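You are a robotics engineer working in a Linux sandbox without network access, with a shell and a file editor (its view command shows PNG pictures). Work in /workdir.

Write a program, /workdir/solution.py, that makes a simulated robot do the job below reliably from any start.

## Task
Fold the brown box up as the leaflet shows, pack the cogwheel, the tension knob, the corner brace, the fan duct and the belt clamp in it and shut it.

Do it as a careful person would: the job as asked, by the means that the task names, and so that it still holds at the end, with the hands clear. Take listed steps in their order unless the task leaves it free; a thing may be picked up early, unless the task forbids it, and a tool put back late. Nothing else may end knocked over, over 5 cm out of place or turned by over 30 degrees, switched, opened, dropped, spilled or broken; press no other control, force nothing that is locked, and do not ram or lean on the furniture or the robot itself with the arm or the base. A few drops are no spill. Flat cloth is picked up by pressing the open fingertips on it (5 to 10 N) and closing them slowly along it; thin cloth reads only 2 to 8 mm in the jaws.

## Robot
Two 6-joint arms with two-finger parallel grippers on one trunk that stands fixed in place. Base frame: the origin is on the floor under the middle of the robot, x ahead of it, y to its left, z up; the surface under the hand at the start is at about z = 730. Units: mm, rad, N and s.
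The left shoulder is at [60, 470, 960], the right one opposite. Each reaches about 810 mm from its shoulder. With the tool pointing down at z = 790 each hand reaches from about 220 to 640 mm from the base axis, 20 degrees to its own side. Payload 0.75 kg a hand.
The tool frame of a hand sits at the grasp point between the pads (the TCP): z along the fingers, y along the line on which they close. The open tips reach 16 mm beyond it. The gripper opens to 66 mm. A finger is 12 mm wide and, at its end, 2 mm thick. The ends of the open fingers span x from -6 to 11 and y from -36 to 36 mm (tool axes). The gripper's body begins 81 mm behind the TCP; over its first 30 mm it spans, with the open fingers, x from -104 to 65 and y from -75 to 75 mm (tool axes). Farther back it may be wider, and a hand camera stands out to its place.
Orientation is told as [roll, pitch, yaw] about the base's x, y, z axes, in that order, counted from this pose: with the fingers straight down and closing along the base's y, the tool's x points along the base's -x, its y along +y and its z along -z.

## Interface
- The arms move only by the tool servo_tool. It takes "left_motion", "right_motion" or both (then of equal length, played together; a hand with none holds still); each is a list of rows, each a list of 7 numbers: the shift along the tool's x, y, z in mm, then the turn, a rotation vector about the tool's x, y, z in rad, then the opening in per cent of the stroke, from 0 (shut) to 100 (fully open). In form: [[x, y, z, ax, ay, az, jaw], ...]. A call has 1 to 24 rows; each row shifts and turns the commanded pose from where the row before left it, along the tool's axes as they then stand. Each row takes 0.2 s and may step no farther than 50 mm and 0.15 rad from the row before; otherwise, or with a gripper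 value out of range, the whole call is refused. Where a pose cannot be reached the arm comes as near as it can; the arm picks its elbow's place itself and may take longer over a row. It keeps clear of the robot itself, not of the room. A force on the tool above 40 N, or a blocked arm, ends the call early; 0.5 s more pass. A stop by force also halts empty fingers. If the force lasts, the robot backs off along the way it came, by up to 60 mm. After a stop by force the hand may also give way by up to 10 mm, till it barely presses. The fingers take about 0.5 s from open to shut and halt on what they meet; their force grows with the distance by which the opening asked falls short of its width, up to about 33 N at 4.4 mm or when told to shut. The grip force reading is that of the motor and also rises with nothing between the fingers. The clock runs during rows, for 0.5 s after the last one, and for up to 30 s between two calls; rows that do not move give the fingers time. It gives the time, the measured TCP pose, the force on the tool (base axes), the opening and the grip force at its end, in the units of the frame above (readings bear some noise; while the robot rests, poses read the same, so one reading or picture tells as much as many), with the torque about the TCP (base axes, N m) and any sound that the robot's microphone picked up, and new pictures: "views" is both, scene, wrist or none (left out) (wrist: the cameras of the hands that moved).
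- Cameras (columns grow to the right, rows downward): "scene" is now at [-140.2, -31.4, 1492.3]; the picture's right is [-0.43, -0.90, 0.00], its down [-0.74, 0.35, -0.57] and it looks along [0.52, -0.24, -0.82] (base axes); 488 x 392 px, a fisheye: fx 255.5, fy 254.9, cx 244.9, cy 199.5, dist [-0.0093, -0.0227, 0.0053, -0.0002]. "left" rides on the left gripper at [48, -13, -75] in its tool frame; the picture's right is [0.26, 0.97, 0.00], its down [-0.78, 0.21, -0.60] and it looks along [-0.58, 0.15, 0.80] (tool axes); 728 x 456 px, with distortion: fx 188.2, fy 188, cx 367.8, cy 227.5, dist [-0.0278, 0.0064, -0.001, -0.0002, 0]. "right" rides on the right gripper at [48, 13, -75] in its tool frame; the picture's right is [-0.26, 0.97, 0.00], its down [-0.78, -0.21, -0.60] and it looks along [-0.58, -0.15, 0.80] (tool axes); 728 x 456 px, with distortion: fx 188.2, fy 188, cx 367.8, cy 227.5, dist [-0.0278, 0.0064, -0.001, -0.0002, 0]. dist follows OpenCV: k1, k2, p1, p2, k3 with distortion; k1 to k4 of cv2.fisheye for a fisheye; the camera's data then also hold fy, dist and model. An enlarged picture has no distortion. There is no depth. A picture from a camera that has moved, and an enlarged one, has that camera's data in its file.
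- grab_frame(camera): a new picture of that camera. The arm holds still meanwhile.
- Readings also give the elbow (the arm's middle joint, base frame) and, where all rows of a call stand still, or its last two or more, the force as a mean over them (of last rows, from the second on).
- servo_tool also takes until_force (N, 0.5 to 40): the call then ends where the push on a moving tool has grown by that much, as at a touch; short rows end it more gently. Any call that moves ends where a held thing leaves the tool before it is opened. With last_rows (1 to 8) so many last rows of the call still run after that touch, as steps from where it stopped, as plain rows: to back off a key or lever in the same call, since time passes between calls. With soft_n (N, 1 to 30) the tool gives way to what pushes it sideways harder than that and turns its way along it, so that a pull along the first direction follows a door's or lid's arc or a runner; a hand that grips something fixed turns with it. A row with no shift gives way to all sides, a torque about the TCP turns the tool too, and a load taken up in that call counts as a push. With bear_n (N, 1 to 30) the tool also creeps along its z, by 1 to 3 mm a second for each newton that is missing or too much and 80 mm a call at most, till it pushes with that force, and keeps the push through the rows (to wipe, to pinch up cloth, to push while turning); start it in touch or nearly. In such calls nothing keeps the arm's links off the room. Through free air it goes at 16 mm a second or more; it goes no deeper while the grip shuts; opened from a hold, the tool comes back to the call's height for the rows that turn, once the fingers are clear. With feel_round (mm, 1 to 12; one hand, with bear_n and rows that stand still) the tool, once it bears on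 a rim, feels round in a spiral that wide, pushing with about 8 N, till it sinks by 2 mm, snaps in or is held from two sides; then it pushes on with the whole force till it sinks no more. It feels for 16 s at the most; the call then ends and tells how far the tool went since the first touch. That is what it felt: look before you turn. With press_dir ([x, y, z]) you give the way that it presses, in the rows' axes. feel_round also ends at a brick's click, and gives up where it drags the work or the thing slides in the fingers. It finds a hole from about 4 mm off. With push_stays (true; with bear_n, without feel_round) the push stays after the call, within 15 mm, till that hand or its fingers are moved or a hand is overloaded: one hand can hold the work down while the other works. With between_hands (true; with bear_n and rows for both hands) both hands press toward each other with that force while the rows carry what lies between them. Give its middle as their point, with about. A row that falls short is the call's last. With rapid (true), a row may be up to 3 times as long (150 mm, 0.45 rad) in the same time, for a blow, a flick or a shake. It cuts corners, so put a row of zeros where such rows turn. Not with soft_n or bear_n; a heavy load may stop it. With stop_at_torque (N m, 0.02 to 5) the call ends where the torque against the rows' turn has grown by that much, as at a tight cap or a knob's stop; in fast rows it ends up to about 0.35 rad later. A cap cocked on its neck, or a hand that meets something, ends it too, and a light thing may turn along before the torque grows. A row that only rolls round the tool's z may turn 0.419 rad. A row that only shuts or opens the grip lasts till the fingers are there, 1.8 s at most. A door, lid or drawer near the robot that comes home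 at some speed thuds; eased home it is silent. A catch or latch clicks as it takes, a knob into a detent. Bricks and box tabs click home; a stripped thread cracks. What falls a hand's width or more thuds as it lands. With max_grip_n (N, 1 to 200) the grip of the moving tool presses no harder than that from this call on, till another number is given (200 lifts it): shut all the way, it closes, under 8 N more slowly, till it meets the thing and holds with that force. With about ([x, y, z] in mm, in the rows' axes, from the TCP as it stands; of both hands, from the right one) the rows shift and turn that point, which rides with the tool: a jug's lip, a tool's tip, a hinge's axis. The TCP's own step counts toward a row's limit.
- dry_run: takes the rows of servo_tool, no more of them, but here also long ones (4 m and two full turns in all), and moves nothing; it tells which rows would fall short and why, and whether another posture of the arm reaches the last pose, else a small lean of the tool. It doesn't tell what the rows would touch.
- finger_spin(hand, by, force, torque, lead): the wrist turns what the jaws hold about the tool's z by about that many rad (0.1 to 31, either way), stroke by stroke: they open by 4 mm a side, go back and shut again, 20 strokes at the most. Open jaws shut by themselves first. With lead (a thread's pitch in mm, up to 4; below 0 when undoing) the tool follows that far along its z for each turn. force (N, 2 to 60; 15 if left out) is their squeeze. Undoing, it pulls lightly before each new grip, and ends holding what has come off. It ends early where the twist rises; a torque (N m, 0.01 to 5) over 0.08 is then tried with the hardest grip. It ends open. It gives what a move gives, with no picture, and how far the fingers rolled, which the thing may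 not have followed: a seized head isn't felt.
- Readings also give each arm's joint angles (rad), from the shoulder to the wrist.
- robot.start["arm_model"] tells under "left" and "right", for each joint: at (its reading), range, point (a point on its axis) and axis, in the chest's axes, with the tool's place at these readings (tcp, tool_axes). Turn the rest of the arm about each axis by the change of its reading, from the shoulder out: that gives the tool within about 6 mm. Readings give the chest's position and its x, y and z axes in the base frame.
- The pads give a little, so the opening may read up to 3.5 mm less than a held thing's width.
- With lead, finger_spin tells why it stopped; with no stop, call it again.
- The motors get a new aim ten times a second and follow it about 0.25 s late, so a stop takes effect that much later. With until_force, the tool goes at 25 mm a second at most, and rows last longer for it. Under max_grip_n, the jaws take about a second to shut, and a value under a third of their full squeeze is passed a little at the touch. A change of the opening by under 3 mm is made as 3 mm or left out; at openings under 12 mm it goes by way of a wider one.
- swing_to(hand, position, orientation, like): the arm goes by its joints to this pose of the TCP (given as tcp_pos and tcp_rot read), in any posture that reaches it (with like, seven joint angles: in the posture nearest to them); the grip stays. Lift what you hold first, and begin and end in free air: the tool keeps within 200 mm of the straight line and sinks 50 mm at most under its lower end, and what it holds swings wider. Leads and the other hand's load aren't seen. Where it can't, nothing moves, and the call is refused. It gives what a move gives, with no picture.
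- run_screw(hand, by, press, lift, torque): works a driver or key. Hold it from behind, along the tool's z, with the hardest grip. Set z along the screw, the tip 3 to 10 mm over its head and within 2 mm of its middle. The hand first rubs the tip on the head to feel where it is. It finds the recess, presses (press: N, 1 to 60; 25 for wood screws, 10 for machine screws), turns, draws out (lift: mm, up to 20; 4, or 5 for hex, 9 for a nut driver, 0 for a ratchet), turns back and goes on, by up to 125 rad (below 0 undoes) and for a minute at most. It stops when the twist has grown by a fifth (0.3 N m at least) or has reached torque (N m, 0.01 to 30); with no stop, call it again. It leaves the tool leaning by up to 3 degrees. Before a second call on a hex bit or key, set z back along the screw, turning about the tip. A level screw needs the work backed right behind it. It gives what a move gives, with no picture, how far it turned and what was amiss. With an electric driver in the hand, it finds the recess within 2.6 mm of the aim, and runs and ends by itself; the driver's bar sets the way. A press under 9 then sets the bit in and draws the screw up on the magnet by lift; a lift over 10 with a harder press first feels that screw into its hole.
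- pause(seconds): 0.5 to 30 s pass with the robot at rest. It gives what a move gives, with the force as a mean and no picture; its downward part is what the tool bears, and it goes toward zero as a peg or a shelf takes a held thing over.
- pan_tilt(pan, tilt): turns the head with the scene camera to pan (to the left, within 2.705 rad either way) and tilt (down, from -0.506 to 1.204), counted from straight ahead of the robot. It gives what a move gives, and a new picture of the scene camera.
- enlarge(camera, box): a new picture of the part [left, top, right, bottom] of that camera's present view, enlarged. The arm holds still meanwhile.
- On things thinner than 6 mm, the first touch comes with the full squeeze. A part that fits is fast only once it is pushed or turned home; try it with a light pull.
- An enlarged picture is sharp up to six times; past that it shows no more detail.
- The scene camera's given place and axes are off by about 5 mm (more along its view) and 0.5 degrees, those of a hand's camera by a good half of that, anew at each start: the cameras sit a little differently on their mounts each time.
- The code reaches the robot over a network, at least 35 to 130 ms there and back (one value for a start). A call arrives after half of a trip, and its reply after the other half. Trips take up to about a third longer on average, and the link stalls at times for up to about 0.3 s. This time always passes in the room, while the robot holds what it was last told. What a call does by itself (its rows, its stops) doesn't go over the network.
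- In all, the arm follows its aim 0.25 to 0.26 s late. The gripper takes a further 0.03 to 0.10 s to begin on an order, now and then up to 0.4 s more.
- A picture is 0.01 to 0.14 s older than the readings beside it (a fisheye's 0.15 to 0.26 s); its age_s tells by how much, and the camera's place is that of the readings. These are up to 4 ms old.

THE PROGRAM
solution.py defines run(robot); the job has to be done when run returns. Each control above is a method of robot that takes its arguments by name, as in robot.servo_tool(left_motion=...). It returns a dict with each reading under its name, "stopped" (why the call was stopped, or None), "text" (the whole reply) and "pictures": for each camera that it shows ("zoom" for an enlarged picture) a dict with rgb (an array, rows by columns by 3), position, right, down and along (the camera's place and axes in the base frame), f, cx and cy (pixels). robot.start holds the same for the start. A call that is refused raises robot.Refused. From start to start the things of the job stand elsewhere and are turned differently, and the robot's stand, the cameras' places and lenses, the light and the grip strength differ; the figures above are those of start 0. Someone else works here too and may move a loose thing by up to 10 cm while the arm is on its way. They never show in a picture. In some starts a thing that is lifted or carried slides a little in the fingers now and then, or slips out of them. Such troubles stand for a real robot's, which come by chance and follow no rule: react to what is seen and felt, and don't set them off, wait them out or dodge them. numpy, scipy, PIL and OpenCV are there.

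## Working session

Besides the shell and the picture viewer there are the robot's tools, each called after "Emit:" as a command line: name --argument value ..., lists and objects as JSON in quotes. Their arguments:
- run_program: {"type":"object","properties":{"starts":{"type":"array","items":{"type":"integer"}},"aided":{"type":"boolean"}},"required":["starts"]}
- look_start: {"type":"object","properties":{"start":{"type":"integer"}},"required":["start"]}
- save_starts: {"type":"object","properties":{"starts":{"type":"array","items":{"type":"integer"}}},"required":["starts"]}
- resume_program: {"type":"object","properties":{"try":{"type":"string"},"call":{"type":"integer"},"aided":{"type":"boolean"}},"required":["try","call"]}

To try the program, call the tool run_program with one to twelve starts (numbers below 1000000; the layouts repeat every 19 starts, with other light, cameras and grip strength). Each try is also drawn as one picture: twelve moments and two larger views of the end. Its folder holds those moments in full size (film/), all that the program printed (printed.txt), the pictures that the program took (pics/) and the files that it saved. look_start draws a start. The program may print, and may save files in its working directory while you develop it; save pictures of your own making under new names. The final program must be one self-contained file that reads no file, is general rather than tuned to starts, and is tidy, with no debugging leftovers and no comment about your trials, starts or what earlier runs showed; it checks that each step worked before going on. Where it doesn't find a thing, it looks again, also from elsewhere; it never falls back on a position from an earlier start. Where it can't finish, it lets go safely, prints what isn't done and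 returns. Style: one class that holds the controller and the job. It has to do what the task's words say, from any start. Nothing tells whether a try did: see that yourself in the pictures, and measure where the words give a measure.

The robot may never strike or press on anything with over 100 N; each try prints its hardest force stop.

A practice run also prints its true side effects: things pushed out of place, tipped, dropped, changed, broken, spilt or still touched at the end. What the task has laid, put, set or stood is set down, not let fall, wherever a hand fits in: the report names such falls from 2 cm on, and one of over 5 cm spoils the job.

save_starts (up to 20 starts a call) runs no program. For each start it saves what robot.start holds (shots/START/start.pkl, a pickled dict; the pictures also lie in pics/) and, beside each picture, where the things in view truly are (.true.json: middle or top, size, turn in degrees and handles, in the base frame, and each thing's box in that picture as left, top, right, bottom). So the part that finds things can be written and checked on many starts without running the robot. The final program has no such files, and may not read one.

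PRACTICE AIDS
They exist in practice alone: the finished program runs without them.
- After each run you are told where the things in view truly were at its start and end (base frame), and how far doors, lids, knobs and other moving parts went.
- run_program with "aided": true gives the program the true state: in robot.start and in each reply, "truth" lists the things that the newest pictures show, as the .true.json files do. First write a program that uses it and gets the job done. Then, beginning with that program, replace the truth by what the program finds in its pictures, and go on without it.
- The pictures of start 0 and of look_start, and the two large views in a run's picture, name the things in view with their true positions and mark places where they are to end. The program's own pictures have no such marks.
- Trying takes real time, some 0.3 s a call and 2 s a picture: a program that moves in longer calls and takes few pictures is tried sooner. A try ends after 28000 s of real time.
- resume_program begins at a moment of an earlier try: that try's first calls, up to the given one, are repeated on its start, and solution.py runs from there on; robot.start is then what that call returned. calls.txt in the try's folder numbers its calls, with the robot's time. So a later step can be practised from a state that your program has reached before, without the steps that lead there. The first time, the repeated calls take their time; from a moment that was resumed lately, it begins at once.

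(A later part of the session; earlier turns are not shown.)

```bash
cd /workdir; cat src/ctl.py src/see.py
```

```text
class BoxPacker:
    """The controller of both arms and the job."""

    def __init__(self, robot):
        self.robot = robot
        self.now = robot.start
        self.rng = np.random.default_rng(0)
        self.errors = {h: np.zeros(18) for h in HANDS}     # joint zeros, camera mount, arm mount
        self.scene_error = np.eye(4)
        self.aim = {h: self.joints(h) for h in HANDS}      # joint readings wanted
        self.sent = {}                                     # tool poses commanded
        self.unsure = set()                                # hands whose command a stop has reset
        self.way = {h: np.zeros(6) for h in HANDS}         # the way each joint last moved, -1 to 1
        self.gap = {h: STROKE for h in HANDS}
        self.grip = {h: 200 for h in HANDS}
        self.push = {h: np.zeros(3) for h in HANDS}        # the force that each fingertip is to exert
        self.plain = dict(robot.start["pictures"])         # an unenlarged picture of each camera
        self.in_tool = {h: self.camera_in_tool(h, self.plain[h]) for h in HANDS}
        self.clicks = 0
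        self.box = np.eye(4)
        self.angles = dict.fromkeys(PANELS, 0.0)
        self.leeway = 0                                    # how much farther out than usual the box has to stand
        self.parts = {}                                    # name: (pose, grips)
        self.stowed = {}                                   # name: where the part lies in the box
        self.missed = []                                   # tool poses at which a part could not be picked up
        self.clutter = np.zeros((0, 3))                    # (x, y, colour) of all that lies on the table
        self.others = np.zeros((0, 3))                     # the same of the things that aren't part of the job

    # ---- the arms

    def joints(self, hand):
        return np.array(self.now[hand + "_joint angles"], float)[[0, 1, 3, 4, 5, 6]]

    def mount(self, hand):
        e = self.errors[hand]
        return frame(p=e[12:15]) @ about(shoulder(hand), e[15:])

    def pose_at(self, hand, q):
        """Where the tool truly is at these joint readings."""
        return self.mount(hand) @ chain(hand, q + self.errors[hand][:6])[0]

    def pose(self, hand):
        return self.pose_at(hand, self.joints(hand))

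    def joints_for(self, hand, T, like=vec(0, 0, 0, 0, 1, 0)):
        """The joint readings at which the tool truly is at T, or None if the arm can't get there."""
        zeros = self.errors[hand][:6]
        q = solve_joints(hand, np.linalg.inv(self.mount(hand)) @ T, like)
        if q is None or (q - zeros < JOINT_LOW + 0.03).any() or (q - zeros > JOINT_HIGH - 0.03).any():
            return None
        return q - zeros

    def command(self, hand, q, way):
        """The pose to ask for so that the soft joints, moving that way, come to rest at q."""
        load = gravity(hand, q)
        sag = vec(0, 0.005 + 0.0028 * load[1], 0.005, 0.0115 * load[3] - 0.001, 0.0128 * load[4], 0)
        friction = vec(0.0025, 0.0087 + 0.0014 * abs(load[1]), 0.0076, 0.0015, 0.002, 0.0025)
        return chain(hand, q - sag + way * friction)[0]

    def strained(self, hand, q, push):
        """The joint angles to aim for so that the fingertips, held at q, exert that force."""
        T, axes, at = chain(hand, q)
        return q + np.cross(axes, apply(T, Z * TIP) - at) @ push / 1000 / JOINT_STIFFNESS

    def swing(self, hand, q):
        """Goes to q through free air; this also tells for certain what pose is commanded."""
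        self.way[hand] = np.clip((q - self.joints(hand)) / 0.01, -1, 1)
        T = self.command(hand, q, self.way[hand])
        angles = Rotation.from_matrix(T[:3, :3] @ DOWN).as_euler("xyz")
        self.now = self.robot.swing_to(hand=hand, position=T[:3, 3].tolist(), orientation=angles.tolist(),
                                       like=np.insert(q, 2, 0).tolist())
        self.aim[hand], self.sent[hand], self.push[hand] = q, T, np.zeros(3)
        self.unsure.discard(hand)

    def play(self, tracks, grip=200, **options):
        """Plays {hand: [(joints, gap, push), ...]}, one entry for each 0.2 s, squeezing with `grip` N at most."""
        if any(self.grip[h] != grip for h in tracks):
            options["max_grip_n"] = grip
            self.grip.update(dict.fromkeys(tracks, grip))
        count = max(map(len, tracks.values()))
        rows = {h: [] for h in tracks}
        for i in range(count):
            steps, parts = {}, 1
            for h, track in tracks.items():
                q, gap, push = track[min(i, len(track) - 1)]
                goal = self.strained(h, q, push)
                self.way[h] = np.clip(self.way[h] + (goal - self.strained(h, self.aim[h], self.push[h])) / 0.002, -1, 1)
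                T = self.command(h, goal, self.way[h] * max(0, 1 - np.linalg.norm(push) / 10))
                step = np.linalg.inv(self.sent[h]) @ T
                parts = max(parts, int(np.linalg.norm(step[:3, 3]) / 49) + 1,
                            int(np.linalg.norm(rotvec(step[:3, :3])) / 0.148) + 1)
                steps[h] = step
                self.aim[h], self.sent[h], self.gap[h], self.push[h] = q, T, gap, push
            for h, step in steps.items():
                for k in range(parts):
                    part = np.linalg.inv(blend(np.eye(4), step, k / parts)) @ blend(np.eye(4), step, (k + 1) / parts)
                    rows[h].append([*part[:3, 3].tolist(), *rotvec(part[:3, :3]).tolist(),
                                    float(np.clip(100 * self.gap[h] / STROKE, 0, 100))])
        total = len(next(iter(rows.values())))
        for first in range(0, total, 24):
            self.now = self.robot.servo_tool(**{h + "_motion": r[first:first + 24] for h, r in rows.items()}, **options)
            self.clicks += self.now["text"].partition("heard:")[2].partition("\n")[0].count("click")
            if self.now["stopped"] or "out of reach" in self.now["text"]:
                for h in HANDS:
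                    self.aim[h], self.way[h], self.push[h] = self.joints(h), np.zeros(6), np.zeros(3)
                    self.sent[h] = self.command(h, self.aim[h], self.way[h])
                    self.unsure.add(h)
                raise Stopped(self.now["stopped"] or self.now["text"])
            if any(self.push[h].any() and (self.pose_at(h, self.aim[h]) - self.pose(h))[2, 3] > 8 for h in HANDS if h not in tracks):
                raise Stopped("the box has slid from under the hand that held it")

    def track(self, hand, waypoints, speed):
        """Joint steps along straight lines through [(pose, gap[, push]), ...] at `speed` mm/s."""
        q, gap, push = self.aim[hand], self.gap[hand], self.push[hand]
        T, steps = self.pose_at(hand, q), []
        for goal, new_gap, *force in waypoints:
            new_gap, new_push = gap if new_gap is None else new_gap, force[0] if force else np.zeros(3)
            length = max(np.linalg.norm(goal[:3, 3] - T[:3, 3]), abs(new_gap - gap) / 2,
                         np.linalg.norm(new_push - push) * speed / 40,
                         np.linalg.norm(rotvec(T[:3, :3].T @ goal[:3, :3])) * max(80, speed * 1.5))
            n = max(1, int(np.ceil(length / (0.2 * speed) - 0.05)))
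            for i in range(1, n + 1):
                last, q = q, self.joints_for(hand, blend(T, goal, i / n), q)
                if q is None:
                    raise Stopped(f"the {hand} arm does not reach")
                parts = int(abs(q - last).max() / 0.2) + 1
                steps += [(last + (q - last) * k / parts, new_gap and gap + (new_gap - gap) * i / n, push + (new_push - push) * i / n)
                          for k in range(1, parts + 1)]
            T, gap, push = goal, new_gap, new_push
        return steps

    def move(self, hand, waypoints, speed=150, rest=0, **options):
        steps = self.track(hand, waypoints, speed)
        self.play({hand: steps + steps[-1:] * rest}, **options)

    def over_lid(self, hand, q):
        """The joint angles q or, if the raised lid is in the hand's way there, those of a pose above it."""
        T, edges = self.pose_at(hand, q), self.outline(self.box)
        x, y, z = (edges[edges[:, 2] > TABLE + 70] - apply(T, Z * TIP)).T
        lift = max(z + 30 - 1.2 * np.maximum(np.hypot(x, y) - 55, 0), default=0)
        higher = self.joints_for(hand, raised(T, lift), q) if lift > 0 else None
        return q if higher is None else higher

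    def travel(self, hand, T, gap=None, **options):
        """Goes to T by turning the joints evenly."""
        if hand in self.unsure:
            with suppress(self.robot.Refused):
                self.swing(hand, self.aim[hand])
        start, goal = self.aim[hand], self.joints_for(hand, T)
        if goal is None:
            raise Stopped(f"the {hand} arm does not reach")
        poses = [chain(hand, start + (goal - start) * s)[0] for s in np.linspace(0, 1, 9)]
        n = int(8 * max(max(np.linalg.norm(a[:3, 3] - b[:3, 3]) / 42, np.linalg.norm(rotvec(a[:3, :3].T @ b[:3, :3])) / 0.135)
                        for a, b in zip(poses, poses[1:]))) + 1
        path = [self.over_lid(hand, start + (goal - start) * i / n) for i in range(1, n)] + [goal] * 2
        self.play({hand: [(q, self.gap[hand] if gap is None else gap, np.zeros(3)) for q in path]}, **options)
        if np.linalg.norm((self.pose(hand) - T)[:3, 3]) > 9:
            self.swing(hand, goal)

    def park_pose(self, hand):
        return frame(DOWN, (330, -400 * SIDE[hand], 1030))

    def park(self, hands=HANDS):
        """Lifts the hands clear of the box and takes them out of the scene camera's view."""
        for hand in hands:
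            T = self.pose_at(hand, self.aim[hand])
            if np.linalg.norm(T[:3, 3] - self.park_pose(hand)[:3, 3]) > 40:
                for height in np.arange(TABLE + 110 - T[2, 3], 10, -20):
                    if self.joints_for(hand, raised(T, height)) is not None:
                        self.move(hand, [(raised(T, height), None)])
                        break
                self.travel(hand, self.park_pose(hand), STROKE)

    def strain_of(self, hand, poses, wrist=0.4, floor=8):
        """How awkward a path is for the arm: near its limits or a straight wrist, near the table or what stands round it."""
        q, cost = vec(0, 0, 0, 0, 1, 0), 0
        for T in poses:
            last, q = q, self.joints_for(hand, T, q)
            if q is None or (T is not poses[0] and abs(q - last).max() > 2.2):
                return np.inf
            x, _, z = apply(T, HAND_HULL).T
            joints = 8 * max(wrist - q[4], 0) + 8 * max(0.6 - q[2], 0) + 4 * max(abs(q[5]) - 2.5, 0) + 0.03 * abs(q[5])
            room = max(np.minimum(PLATE_EDGE - x, PLATE_TOP - z).max(), TABLE + floor - z.min(), 0)
            leaflet = max((x - 0.7 * (z - TABLE)).max() - LEAFLET_FOOT, 0)
            cost = max(cost, joints + 0.2 * room + 0.003 * leaflet)
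        return cost

    def easiest(self, hand, path, tilts=(0, 10, -10, 20, -20, 30, -30), wrist=0.4):
        """The style (half roll of the hand, tilt about its closing line) in which path(style) suits the arm best."""
        styles = [(flip, tilt * DEG) for tilt in tilts for flip in (1, -1)]
        costs = [self.strain_of(hand, path(style), wrist) + abs(style[1]) for style in styles]
        if min(costs) == np.inf:
            raise Stopped(f"the {hand} arm does not reach")
        return styles[np.argmin(costs)]

    def back_off(self, hand):
        """Lets go of whatever the fingers hold and draws them out; if that fails, first away from the other hand."""
        self.gap[hand] = gap = min(max(self.now[hand + "_width"] + 6, 16), STROKE)
        for aside in (0, 0, 60):
            T = frame(p=-aside * SIDE[hand] * Y) @ self.pose(hand) @ frame(p=-6 * Z)
            with suppress(Stopped, self.robot.Refused):
                self.move(hand, [(T, gap), (raised(T, 35) @ frame(p=-24 * Z), gap)], 80)
                return

    def attempt(self, step, *args):
        """Runs a step and tells whether it ran to its end; if not, the hands let go."""
        try:
            step(*args)
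            return True
        except (Stopped, self.robot.Refused) as reason:
            cramped, far = "robot's body" in str(reason), "does not reach" in str(reason)
            self.leeway = np.clip(self.leeway + 20 * (cramped - far), -20, 40)
            for hand in HANDS:
                if self.pose(hand)[2, 3] < TABLE + 250:
                    self.back_off(hand)
            return False

    # ---- the cameras

    def camera_in_tool(self, hand, picture):
        return np.linalg.inv(chain(hand, self.joints(hand))[0]) @ camera_pose(picture)

    def hand_camera(self, hand, in_tool):
        """Where a camera that is said to sit at `in_tool` truly is."""
        e = self.errors[hand]
        return self.pose(hand) @ frame(turn(e[9:12]) @ in_tool[:3, :3], in_tool[:3, 3] + e[6:9])

    def view(self, camera, points):
        """An enlarged picture that holds the points, and where its camera truly is."""
        plain = self.plain[camera]
        size = vec(*plain["rgb"].shape[1::-1])
        pose = self.scene_error @ camera_pose(plain) if camera == "scene" else self.hand_camera(camera, self.in_tool[camera])
        pixels = np.clip(project(plain, pose, points), 0, size)
        middle, half = (pixels.max(0) + pixels.min(0)) / 2, np.maximum(np.ptp(pixels, axis=0) / 2 + 2, 30)
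        if camera == "scene":
            half = half.max()
        box = np.r_[np.maximum(middle - half, 0), np.minimum(middle + half, size)]
        picture = self.robot.enlarge(camera=camera, box=[int(v) for v in box])["pictures"]["zoom"]
        if camera == "scene":
            return picture, self.scene_error @ camera_pose(picture)
        pose, rgb = self.hand_camera(camera, self.camera_in_tool(camera, picture)), np.array(picture["rgb"])
        for k in (1, -1):
            finger = project(picture, pose, apply(self.pose(camera), OPEN_FINGER * (1, k, 1)))
            cv2.fillConvexPoly(rgb, cv2.convexHull(np.int32(finger)), 0)
        return {**picture, "rgb": rgb}, pose

    def search(self, profiles, offsets, J, spread, start, rounds=14, wide=True):
        """The parameters at which most line pieces meet a peak of their profiles (cross-entropy search)."""
        rows, step = np.arange(len(profiles)), offsets[1] - offsets[0]
        sharp = np.maximum(profiles, 0)
        blurred = gaussian_filter1d(sharp, 3, axis=1) * 1.5
        mean, cov = np.zeros(len(spread)), np.diag(spread ** 2) * (1 if wide else 0.1)
        for k in range(rounds):
            table = blurred if wide and k < 6 else sharp
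            tried = self.rng.multivariate_normal(mean, cov, 5000 if wide and k < 3 else 800)
            at = np.clip((tried @ J.T - offsets[0]) / step, 0, len(offsets) - 1.001)
            low = at.astype(int)
            score = (table[rows, low] + (at - low) * (table[rows, low + 1] - table[rows, low])).sum(1)
            best = tried[np.argsort(0.25 * (((tried + start) / spread) ** 2).sum(1) - score)[:60]]
            mean, cov = best.mean(0), np.cov(best.T) + 0.1 * cov
        at = np.clip(np.round((J @ mean - offsets[0]) / step).astype(int), 0, len(offsets) - 1)
        return mean, profiles[rows, at]

    def place_camera(self, picture, pose, spread):
        """Fits a camera's pose to the dark lines of the flat blank; gives it with its information matrix."""
        shades, brown = brown_shades(picture)
        ends = []
        for a, b, width in DARK_LINES:
            cuts = np.linspace(vec(*a, CARD), vec(*b, CARD), max(1, round(np.hypot(*np.subtract(a, b)) / 22)) + 1)
            ends += [(p, q, width) for p, q in zip(cuts, cuts[1:])]
        A, B = (apply(self.box, [e[i] for e in ends]) for i in (0, 1))
        widths, middle, along = np.array([e[2] for e in ends]), (A + B) / 2, unit(B - A)
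        moved = np.zeros(6)
        for reach in (34, 20, 18):
            sight = middle - pose[:3, 3]
            normal = unit(np.cross(along, sight))
            offsets = np.arange(-reach, reach + 0.1, 0.5)
            points = (A[:, None, None] + (B - A)[:, None, None] * np.linspace(0.05, 0.95, 12)[:, None]
                      + normal[:, None, None] * offsets[:, None, None])
            pixels = project(picture, pose, points)
            light, seen = sample(shades, pixels).mean(2), sample(brown, pixels).min(2)
            sigma = 2 * np.maximum(widths * np.abs((normal * np.cross(along, Z)).sum(1)) / 2.2,
                                   0.8 * np.linalg.norm(sight, axis=1) / picture["f"])
            profiles = np.array([np.tanh(gaussian_filter1d(g, s, order=2, mode="nearest") * s * s / 0.03)
                                 * (gaussian_filter1d(v, 1.2 * s, mode="nearest") > 0.97)
                                 for g, v, s in zip(light, seen, sigma)])
            J = -np.c_[normal, np.cross(sight, normal)]
            step, scores = self.search(profiles, offsets, J, spread, moved, wide=reach > 30)
            moved += step
            pose = frame(turn(step[3:]) @ pose[:3, :3], pose[:3, 3] + step[:3])
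        good = scores > 0.2
        if good.sum() < 20 or good.sum() < 0.8 * (scores != 0).sum():
            return None
        return pose, J[good].T @ J[good] / 0.6 ** 2

    def find_blank(self):
        """Finds the flat blank by matching its dark lines in a top view of the table."""
        low, high, step = vec(100, -680), vec(700, 260), 2.0
        picture, pose = self.view("scene", [vec(x, y, TABLE) for x in (210, 620) for y in (-600, 150)])
        pixels = project(picture, pose, table_grid(low, high, step, CARD))
        light, seen = (sample(image, pixels) for image in brown_shades(picture))
        seen = cv2.erode(seen, np.ones((9, 9))) > 0.9
        dark = (np.tanh((cv2.GaussianBlur(light, (0, 0), 3) - cv2.GaussianBlur(light, (0, 0), 1)) / 0.02) * seen)
        dark, best = np.float32(dark), []
        for yaw in np.radians(np.arange(-180, 180, 1.5)):
            lines, R = np.zeros((321, 321), np.float32), turn(Z * yaw)[:2, :2]
            for a, b, _ in DARK_LINES:
                cv2.line(lines, *(tuple(int(v) for v in (R @ p / step + 160)[::-1] * 16) for p in (a, b)), 1, 1, shift=4)
            lines = cv2.GaussianBlur(lines, (0, 0), 1) - cv2.GaussianBlur(lines, (0, 0), 3)
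            match = cv2.filter2D(dark, -1, lines, borderType=cv2.BORDER_CONSTANT)
            best.append((match.max(), yaw, np.unravel_index(match.argmax(), match.shape)))
        _, yaw, cell = max(best)
        self.box = frame(turn(Z * yaw), (*(low + step * np.array(cell)), TABLE))
        fit = self.place_camera(picture, pose, vec(3, 3, 3, 0.005, 0.005, 0.02))
        return fit and (np.linalg.inv(self.box) @ fit[0], fit[1], camera_pose(picture))

    def calibrate(self, scene_fit):
        """Works out the errors of both arms and all cameras from views of the blank; tells whether enough showed it."""
        views = []
        for hand in HANDS:
            for offset, lean, heading, roll in (
                    ((0, 10, 190), 0.25, 0.0, 0.0), ((-30, 50, 120), 0.55, -0.7, -0.5), ((20, -20, 130), 0.2, 0.8, -1.3),
                    ((30, 40, 110), 0.5, 0.7, -0.8), ((10, 0, 150), 0.0, 0.0, -0.2), ((-20, 30, 110), 0.1, 0.0, 1.0),
                    ((0, 60, 150), 0.4, -0.3, 1.9)):
                T = self.viewpoint(hand, offset, lean, heading, roll)
                if T is None:
                    continue
                self.travel(hand, T, STROKE, views="wrist")
                picture = self.now["pictures"][hand]
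                in_tool = self.camera_in_tool(hand, picture)
                fit = self.place_camera(picture, self.hand_camera(hand, in_tool), vec(7, 7, 5, 0.04, 0.04, 0.04))
                if fit:
                    views.append((hand, self.joints(hand), in_tool, np.linalg.inv(self.box) @ fit[0], fit[1]))
                    self.adjust(views, scene_fit)
            self.move(hand, [(frame(p=(0, 0, 60)) @ self.pose_at(hand, self.aim[hand]), None)])
            self.travel(hand, self.park_pose(hand))
        return min(sum(v[0] == h for v in views) for h in HANDS) >= 4

    def viewpoint(self, hand, offset, lean, heading, roll):
        """A pose over the blank, leaning away from the arm's shoulder, drawn in till the arm reaches it."""
        s = SIDE[hand]
        tip = self.box[:3, 3] + offset
        tip[0] = np.clip(tip[0], 310, 420)
        for _ in range(12):
            out = unit((tip - shoulder(hand)) * (1, 1, 0))
            R = turn(np.cross(turn(Z * s * heading) @ out, Z) * lean) @ turn(Z * s * roll) @ DOWN
            q = self.joints_for(hand, frame(R, tip))
            if q is not None and q[2] > 0.7 and q[4] > 0.3:
                return frame(R, tip)
            tip = tip - out * 15 * (q is None or q[2] <= 0.7)
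            lean += 0.04 if q is None or q[2] <= 0.7 else -0.08
        return None

    def adjust(self, views, scene_fit):
        """Least squares over all views for the arms' errors, the scene camera's error and the blank's place."""
        one_arm = [0.02, 0.01, 0.01, 0.04, 0.04, 0.04] + [3] * 3 + [0.006] * 3 + [3] * 3 + [0.005] * 3
        spread = np.array(one_arm * 2 + [5] * 3 + [0.009] * 3 + [50, 50, 0.3])
        box, scene = self.box, scene_fit[2]

        def unpack(x):
            self.errors = {"right": x[:18], "left": x[18:36]}
            self.scene_error = frame(p=x[36:39]) @ about(scene[:3, 3], x[39:42])
            self.box = frame(turn(Z * x[44]) @ box[:3, :3], box[:3, 3] + (x[42], x[43], 0))

        def weight(information):
            noise = np.linalg.inv(information + np.diag(vec(9, 9, 9, 0.05, 0.05, 0.05) ** -2))
            return np.linalg.cholesky(np.linalg.inv(noise + np.diag(vec(0.3, 0.3, 0.3, 1e-3, 1e-3, 1e-3) ** 2))).T

        def misfit(x):
            unpack(x)
            pairs = [(self.scene_error @ scene, scene_fit[0])]
            for hand, q, in_tool, seen, _ in views:
                e = self.errors[hand]
                pairs.append((self.pose_at(hand, q) @ frame(turn(e[9:12]) @ in_tool[:3, :3], in_tool[:3, 3] + e[6:9]), seen))
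            out = []
            for (held, seen), w in zip(pairs, weights):
                seen = self.box @ seen
                r = w @ np.r_[seen[:3, 3] - held[:3, 3], cv2.Rodrigues(seen[:3, :3] @ held[:3, :3].T)[0].ravel()]
                out.append(r / (1 + r @ r / 30) ** 0.25)
            return np.concatenate(out + [x / spread])

        weights = [weight(scene_fit[1])] + [weight(v[4]) for v in views]
        x = np.zeros(len(spread))
        x[:36] = np.r_[self.errors["right"], self.errors["left"]]
        for _ in range(4):
            r = misfit(x)
            J = np.array([(misfit(x + d * 1e-3) - r) / 1e-3 for d in np.diag(spread)]).T
            x = x - np.linalg.lstsq(J, r, rcond=None)[0] * spread
        unpack(x)

    def prepare(self):
        """Finds the blank and calibrates the arms on it, anew if it was pushed meanwhile."""
        for hand in HANDS:
            self.swing(hand, self.joints_for(hand, self.park_pose(hand)))
        for pan in (-0.2, -0.3, -0.1, -0.5, 0.1):
            self.now = self.robot.pan_tilt(pan=pan, tilt=0.95)
            self.plain["scene"], self.scene_error = self.now["pictures"]["scene"], np.eye(4)
            self.errors = {h: np.zeros(18) for h in HANDS}
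            scene_fit = self.find_blank()
            if scene_fit and self.calibrate(scene_fit):
                before = self.box
                self.glance("base")
                if self.away_from(before) < 7:
                    return
        raise Unfinished("the flat box was not found")
```

```bash
cd /workdir; cat src/look.py src/find.py src/parts.py
```

```text
    def overlook(self, target, outward, slants, height):
        """Takes a hand's camera over a point, to look at it from outside at one of the slants; tells which hand."""
        options = []
        for hand, slant, roll in product(HANDS, slants, (0, 25, -25, 50, -50)):
            R = turn(np.cross(Z, outward) * (slant + 5) * DEG) @ turn(Z * roll * DEG) @ np.array([outward, np.cross(-Z, outward), -Z]).T
            T = frame(R, target + (outward * np.tan(slant * DEG) + Z) * height - R @ self.in_tool[hand][:3, 3])
            options.append((self.strain_of(hand, [T], wrist=0.2) - 0.03 * slant + 0.01 * abs(roll) + (hand == "left"), hand, T))
        cost, hand, T = min(options, key=lambda option: option[0])
        if cost == np.inf:
            raise Stopped("no camera can be taken there")
        self.park([other for other in HANDS if other != hand])
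        self.travel(hand, T, STROKE)
        return hand

    def views_of(self, points):
        """Views of the points: from the head and, for as long as more are asked for, from a hand at several places."""
        self.park()
        yield self.view("scene", points)
        for x in (260, 420):
            yield self.view(self.overlook(vec(x, np.mean(points, axis=0)[1], TABLE), -X, (0, 10, -10), 330), points)

    def glance(self, name):
        """Finds the box, wherever it has been pushed; gives the view that showed it."""
        for margin in (15, 115):
            for view in self.views_of(self.extent(name, margin)):
                fit = self.locate(view, name, 50, 7.5)
                if fit[0] < 0.75:
                    fit = max(fit, self.locate(view, name, 130, 50), key=lambda fit: fit[0])
                if fit[0] > 0.55:
                    _, self.box, self.angles = fit
                    return view
        raise Unfinished("the box is not to be seen")

    def examine(self, view, name):
        """Looks at the named panel from near by, and works out from all views how far it is folded."""
        views, mirror = [view], (-1 if name[-1] == "-" else 1, 1, 1)
        height = max(self.outline(self.box)[:, 2].max() - TABLE + 130, 220)
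        for point, outward in LOOKOUTS[name.rstrip("+-")]:
            point, outward = vec(*point, 0) * mirror, vec(*outward, 0) * mirror
            hand = self.overlook(apply(self.box, point), self.box[:3, :3] @ outward, (20, 15, 10, 5, 0, -5), height)
            corners = [point + outward * a + np.cross(Z, outward) * b + Z * c for a, b, c in product((-150, 35), (-150, 150), (0, 45))]
            views.append(self.view(hand, apply(self.box, corners)))
        self.park(["left"])
        return self.refine(views, name)

    def look(self, name):
        """Finds where the box is and how far the named panel is folded."""
        for _ in range(3):
            if self.examine(self.glance(name), name):
                return
        raise Unfinished("the views of the box do not agree")

    @staticmethod
    def guesses(name, step):
        """The crease angles that the named panel may have, about `step` degrees apart."""
        if name == "inner":
            return [front_angles(a * DEG, b * DEG, top) for a in range(0, 91, step) for b in range(0, 181, 3 * step)
                    for top in (None, 0.3 * b * DEG)[:1 + (b > 40)] if b < (181 if a > 75 else min(30 + 3 * a, 125))]
        if name == "lid":
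            return [{"back": a * DEG, "lid": b * DEG} for a in range(0, 91, step) for b in range(0, 96, step) if b < 50 + a]
        if name == "open lid":                                       # a flap that has missed the box is bent back
            return [{"back": a * DEG, "lid": b * DEG, "flap": c * DEG} for a in range(0, 91, step) for b in range(0, 76, step)
                    for c in (70, 45, 20) if b < min(50 + a, 140 - a) and (c == 70 or a + b > 75)]
        if "side" in name:                                           # bending a side over may bend its ears back
            return [{name: a * DEG, "front ear" + name[-1]: b * DEG, "back ear" + name[-1]: b * DEG}
                    for a in range(0, 106, step) for b in (0, -13, -26, -39) if a > 70 or b == 0]
        return [{name: a * DEG} for a in range(-45 * ("ear" in name), 121, step)] if name != "base" else [{}]

    def extent(self, name, margin=0):
        """The corners of the space that the box may take up while the named panel is folded."""
        corners = prism(across((135 + margin, -315 - margin), (135 + margin, 180 + margin)), 50)
        return apply(self.box, corners + prism(across((85, -210), (85, -20)), 200) * (name == "back" or self.angles["back"] > 20 * DEG))

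    def locate(self, view, name, reach, most):
        """How well a view agrees with the box, its rough pose and its folds, if it has moved and turned so far at most."""
        sight, cells = top_view(view, self.extent(name), reach, 2.0), reach // 2
        ground = cv2.copyMakeBorder(np.dstack([sight[4], -0.5 * sight[3]]), *[cells] * 4, cv2.BORDER_CONSTANT)

        def slid(yaw, angles):
            box = about(apply(self.box, -50 * Y), Z * yaw) @ self.box
            painted = paint_box(sight, box, angles)
            match = cv2.matchTemplate(ground, np.dstack([painted, painted ** 2]), cv2.TM_CCORR)
            shift = (np.array(np.unravel_index(match.argmax(), match.shape)) - cells) * sight[2]
            return match.max(), frame(p=(*shift, 0)) @ box, angles

        guesses = [{**self.angles, **guess} for guess in [{}] + self.guesses(name, {"inner": 30, "lid": 30}.get(name, 15))]
        fits = [slid(yaw * DEG, angles) for yaw in np.arange(-most, most + 1, 2.5) for angles in guesses]
        fits.sort(key=lambda fit: -fit[0])
        _, box, angles = max((self.polish([sight], box, angles, self.guesses(name, 90)[0], (3, 1.5)) for _, box, angles in fits[:3]),
                             key=lambda fit: fit[0])
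        return agreement(sight, box, angles, 0.5), box, angles

    def refine(self, views, name):
        """Works out the box's place and the named panel's fold from all views; tells whether they agree on it."""
        rough, fine = ([top_view(view, self.extent(name), 20, step) for view in views] for step in (2.0, 1.0))
        guesses = [{**self.angles, **guess} for guess in [{}] + self.guesses(name, 5 if name in ("inner", "lid", "open lid") else 3)]
        guesses.sort(key=lambda angles: -likeness(rough, self.box, angles))
        named = list(self.guesses(name, 90)[0])
        _, box, angles = max((self.polish(fine, self.box, angles, named, (2, 1)) for angles in guesses[:3]), key=lambda fit: fit[0])
        raised_up = [k for k, (parent, *_) in PANELS.items() if parent and max(angles[k], angles[parent]) > 30 * DEG]
        _, box, angles = self.polish(fine, box, angles, {*named, *raised_up}, (2, 1, 0.5))
        if min(agreement(sight, box, angles) for sight in fine) < 0.4:
            return False
        self.box, self.angles = box, angles
        return True

    @staticmethod
    def polish(sights, box, angles, creases, steps):
        """Shifts and turns the box and bends its creases by small steps (mm) for as long as the likeness grows."""
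        best = likeness(sights, box, angles)
        for step, _ in product(steps, range(2)):
            moves = [(frame(p=X * k), {}) for k in (step, -step)] + [(frame(p=Y * k), {}) for k in (step, -step)]
            moves += [(about(-50 * Y, Z * k / 200), {}) for k in (step, -step)]
            moves += [(np.eye(4), {name: k / (150 if name in ("back", "lid") else 40)}) for name in sorted(creases) for k in (step, -step)]
            for shift, bend in moves:
                for _ in range(6):
                    tried = box @ shift, {k: max(a + bend.get(k, 0), -("ear" in k)) for k, a in angles.items()}
                    score = likeness(sights, *tried)
                    if score < best + 1:
                        break
                    best, (box, angles) = score, tried
        return best, box, angles

    # ---- the parts

    def find_part(self, name, view, grid, colours):
        """The pose and the grips of a part in a view, or None; one that has toppled is taken as a block."""
        eye, number = view[1][:3, 3], list(PARTS).index(name)
        others = cKDTree(self.others[self.others[:, 2] == number, :2])
        outlines = [o for o in blobs(colours == number, grid, 300) if others.query((o.min(0) + o.max(0)) / 2)[0] > 10]
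        fits = [fit_part(np.array(PARTS[name][1]), outline, view) for outline in outlines]
        if fits and min(f[0] for f in fits) < 2.6:
            return min(fits, key=lambda f: f[0])[1], PARTS[name][2]
        for outline in outlines if len(self.others) else []:
            centre, size, yaw = cv2.minAreaRect(np.float32(eye[:2] + (outline - eye[:2]) * (1 - 9 / (eye[2] - TABLE))))
            if 28 < max(size) < 75:
                return on_table(*centre, yaw * DEG), [(0, 0, a, w) for a, w in zip((0, 90), size) if w < max(min(size) + 8, 45)]
        return None

    def survey(self):
        """Finds the parts that aren't packed yet, and all else that lies on the table."""
        grid, self.parts = table_grid((130, -420), (780, 460), 1.0, 0), {}
        for k, view in enumerate(self.views_of([vec(x, y, TABLE) for x in (190, 700) for y in (-280, 380)])):
            colours = colour_map(view, grid, sheen=0.25 * (k > 0))
            if k == 0:
                things = cv2.morphologyEx(np.uint8(colours != 5), cv2.MORPH_OPEN, np.ones((7, 7)))[::4, ::4] > 0
                self.clutter = np.c_[grid[::4, ::4][things][:, :2], colours[::4, ::4][things]]
            found = {name: self.find_part(name, view, grid, colours) for name in PARTS if name not in {**self.parts, **self.stowed}}
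            self.parts.update({name: part for name, part in found.items() if part})
            if all(found.values()):
                break
        if not len(self.others) and len(self.parts) == len(PARTS):
            apart = cKDTree([pose[:2, 3] for pose, _ in self.parts.values()]).query(self.clutter[:, :2])[0] > 45
            self.others = self.clutter[apart]

    def outline(self, box):
        """Points along the edges of all panels, with the box standing at that pose."""
        frames, points = panel_frames(self.angles), []
        for name, (_, _, _, corners) in PANELS.items():
            corners = apply(box @ frames[name], [(x, y, 0) for x, y in corners])
            points += list(np.linspace(corners, np.roll(corners, 1, axis=0), 12))
        return np.concatenate(points)

    def room(self, name):
        """Tells for points on the table how far the nearest thing other than this part is."""
        own = ((self.clutter[:, 2] == list(PARTS).index(name))
               & (np.linalg.norm(self.clutter[:, :2] - self.parts[name][0][:2, 3], axis=1) < 50))
        walls = self.outline(self.box)
        tree = cKDTree(np.r_[self.clutter[~own, :2], walls[walls[:, 2] > TABLE + 8, :2]])
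        return lambda points: tree.query(np.asarray(points)[..., :2])[0]

    def misses(self, name):
        """The tool poses at which picking up has failed where this part lies."""
        return [T for T in self.missed if np.linalg.norm((T - self.parts[name][0])[:2, 3]) < 35]

    def plan_carry(self, name, spots, headings, lean):
        """The best hand, grip, width and end pose for taking a part to one of the spots [(cost, point), ...].

        The closing line ends along one of the headings; the hand leans by the same angle at both ends."""
        (part, grips), room, picks = self.parts[name], self.room(name), {}
        for hand, (x, y, heading, width), flip, tilt in product(HANDS, grips, (1, -1), range(-lean, lean + 1, 10)):
            closing = turn(Z * heading * DEG) @ X
            fingers = [vec(x, y, 0) + closing * k * (width / 2 + d) for k in (1, -1) for d in (6, 13)]
            grip = tool_pose(vec(x, y, 5), -Z, closing, (flip, tilt * DEG))
            T = part @ grip
            farther = frame(p=12 * unit(T[:3, 3] - shoulder(hand))) @ T
            cost = (self.strain_of(hand, [farther, T, raised(T, 80)], floor=30) + abs(tilt) * DEG
                    + 0.1 * max(12 - room(apply(part, fingers)).min(), 0) + 0.02 * (width - grips[0][3])
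                    + 2 * sum(np.linalg.norm(rotvec(T[:3, :3].T @ miss[:3, :3])) < 25 * DEG for miss in self.misses(name)))
            picks.setdefault((hand, abs(tilt)), []).append((cost, hand, grip, width, heading * DEG))
        picks = sorted((pick for group in picks.values() for pick in sorted(group, key=first)[:4]), key=first)
        best, plan = 8, None
        for (cost, hand, grip, width, heading), (price, point), end in product(picks, sorted(spots, key=first), headings):
            if cost + price < best:
                T = frame(turn(Z * (end - heading)), point) @ grip
                total = cost + price + self.strain_of(hand, [T, raised(T, 80)], floor=30)
                if total < best:
                    best, plan = total, (hand, grip, width, T)
        return plan

    def carry(self, name, hand, grip, width, end):
        """Takes a close look at a part, picks it up and sets it down with the tool at `end`."""
        part, grips = self.parts[name]
        gap = min(width + 16, STROKE)
        self.travel(hand, raised(part @ grip, 80), STROKE)
        view = self.view(hand, apply(part, prism(across((50, -50), (50, 50)), 18)))
        grid = table_grid(part[:2, 3] - 70, part[:2, 3] + 70, 0.5, 0)
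        seen = self.find_part(name, view, grid, colour_map(view, grid, sheen=0.5))
        if not seen or np.linalg.norm(seen[0][:2, 3] - part[:2, 3]) > 25:
            raise Stopped(f"the {name} has moved")
        wanted = (part @ grip)[:3, 1]
        x, y, heading, width = max(seen[1], key=lambda g: abs(seen[0][:3, :3] @ turn(Z * g[2] * DEG)[:, 0] @ wanted))
        closing = seen[0][:3, :3] @ turn(Z * heading * DEG)[:, 0]
        twist = np.arcsin(np.cross(wanted, closing * np.sign(closing @ wanted))[2])
        T = about(apply(part @ grip, Z * TIP), Z * twist) @ part @ grip
        T[:2, 3] += (apply(seen[0], (x, y, 0)) - apply(T, Z * TIP))[:2]
        self.move(hand, [(raised(T, 40), gap)], 100)
        self.move(hand, [(T, gap)], 50, rest=1)
        self.move(hand, [(T, 0)], rest=6, grip=PART_GRIP)
        if self.now[hand + "_width"] < min(width - 12, 12):
            raise Stopped(f"the {name} is not in the fingers")
        self.move(hand, [(raised(T, 80), 0)], 100, grip=PART_GRIP)
        try:
            self.travel(hand, raised(end, 80), 0, grip=PART_GRIP)
        except (Stopped, self.robot.Refused):
            if self.now[hand + "_width"] < min(width - 12, 12):
                raise
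            self.travel(hand, raised(T, 80), 0, grip=PART_GRIP)          # the way is barred: the part goes back
            end = T
        self.move(hand, [(raised(end, 15), 0)], 100, grip=PART_GRIP)
        self.move(hand, [(end, 0)], 40, rest=1, grip=PART_GRIP)
        gap = min(self.now[hand + "_width"] + 10, STROKE)
        self.move(hand, [(end, gap), (end, gap), (raised(end, 80), gap)], 100)

    def fetch(self, name, hand, grip, width, end):
        if not self.attempt(self.carry, name, hand, grip, width, end):
            self.missed.append(self.parts[name][0] @ grip)

    def set_aside(self, name, zone):
        """Takes a part to a free spot outside the zone, within easy reach of an arm."""
        points = table_grid((260, -200), (620, 300), 20, 0).reshape(-1, 3)
        room = self.room(name)(points)
        reach = np.min([np.linalg.norm((points - shoulder(h))[:, :2], axis=1) for h in HANDS], axis=0)
        costs = (0.03 * np.maximum(75 - room, 0) + 0.01 * np.maximum(reach - 540, 0)
                 + 0.004 * np.clip(160 - points[:, 1], 0, 150) + 0.002 * np.maximum(points[:, 1] - 200, 0))
        spots = [(c, p) for p, c, r in zip(points, costs, room) if r > 42 and depth_in(zone, p) < -55]
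        plan = self.plan_carry(name, spots, np.arange(12) * 30 * DEG, 50)
        if not plan:
            raise Unfinished(f"the {name} is out of reach")
        self.fetch(name, *plan)

    def zone(self, goal):
        """The ground that the box covers on its way to `goal`, with room for a finger before its front."""
        points = np.r_[self.outline(self.box), self.outline(goal)]
        if self.angles["front"] < 30 * DEG and self.angles["front ear+"] > 45 * DEG:
            points = np.r_[points, apply(goal, [(0, 225, 0)])]
        return cv2.convexHull(np.float32(points[:, :2]))

    def clear_way(self, goal):
        """Sets aside the parts that lie in the box's way; tells whether there were any."""
        zone = self.zone(goal)
        for tries in range(18):
            self.survey()
            in_way = [name for name, (pose, _) in self.parts.items()
                      if depth_in(zone, pose[:3, 3]) > -40 and not self.inside(pose[:3, 3])]
            if not in_way:
                return tries > 0
            self.set_aside(min(in_way, key=lambda name: (len(self.misses(name)), -self.parts[name][0][1, 3])), zone)
        raise Unfinished("the parts could not be cleared from the box's way")

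    def inside(self, point):
        """Whether a point lies between the walls of the folded box."""
        x, y, _ = apply(np.linalg.inv(self.box), point)
        return self.angles["front"] > 80 * DEG and abs(x) < 80 and abs(y) < 75

    def seen_inside(self, view):
        """Where the parts lie that a view shows in the box."""
        grid = table_grid(self.box[:2, 3] - 130, self.box[:2, 3] + 130, 1.0, 15)
        colours = colour_map(view, grid, sheen=0.5)
        centres = [(name, vec(*cv2.minAreaRect(np.float32(outline))[0], TABLE))
                   for number, name in enumerate(PARTS) for outline in blobs(colours == number, grid, 200)]
        return {name: centre for name, centre in centres if self.inside(centre)}

    def look_inside(self):
        """Looks into the box from above and notes where the parts in it lie."""
        hand = self.overlook(self.box[:3, 3] - 78 * self.box[:3, 1], -self.box[:3, 1], (-10,), 300)
        self.stowed = self.seen_inside(self.view(hand, apply(self.box, prism(across((90, -85), (90, 85)), 48))))

    def pack(self):
        for _ in range(24):
            self.leeway = 0
            self.bring_to(PACKING_SPOT, "base")
            self.look_inside()
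            if len(self.stowed) < len(PARTS):
                self.survey()
                self.stowed.update({name: pose[:3, 3] for name, (pose, _) in self.parts.items() if self.inside(pose[:3, 3])})
            missing = [name for name in PARTS if name not in self.stowed]
            if not missing:
                return
            loose = [name for name in missing if name in self.parts]
            if not loose:
                continue
            name = min(loose, key=lambda name: (len(self.misses(name)), self.parts[name][0][1, 3]))
            places = [apply(self.box, (x, y, CARD + 0.5)) for x, y in PLACES_IN_BOX]
            spots = [(0.02 * k + 0.1 * sum(max(46 - np.linalg.norm((p - q)[:2]), 0) for q in self.stowed.values()), p)
                     for k, p in enumerate(places)]
            yaw = rotvec(self.box[:3, :3])[2]
            plan = len(self.misses(name)) % 3 < 2 and self.plan_carry(name, spots, (yaw + np.pi / 2, yaw - np.pi / 2), 20)
            if plan:
                self.fetch(name, *plan)
            else:
                self.set_aside(name, self.zone(self.box))            # to where it is easier to reach
        raise Unfinished(f"the box lacks the {', the '.join(missing)}")
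```

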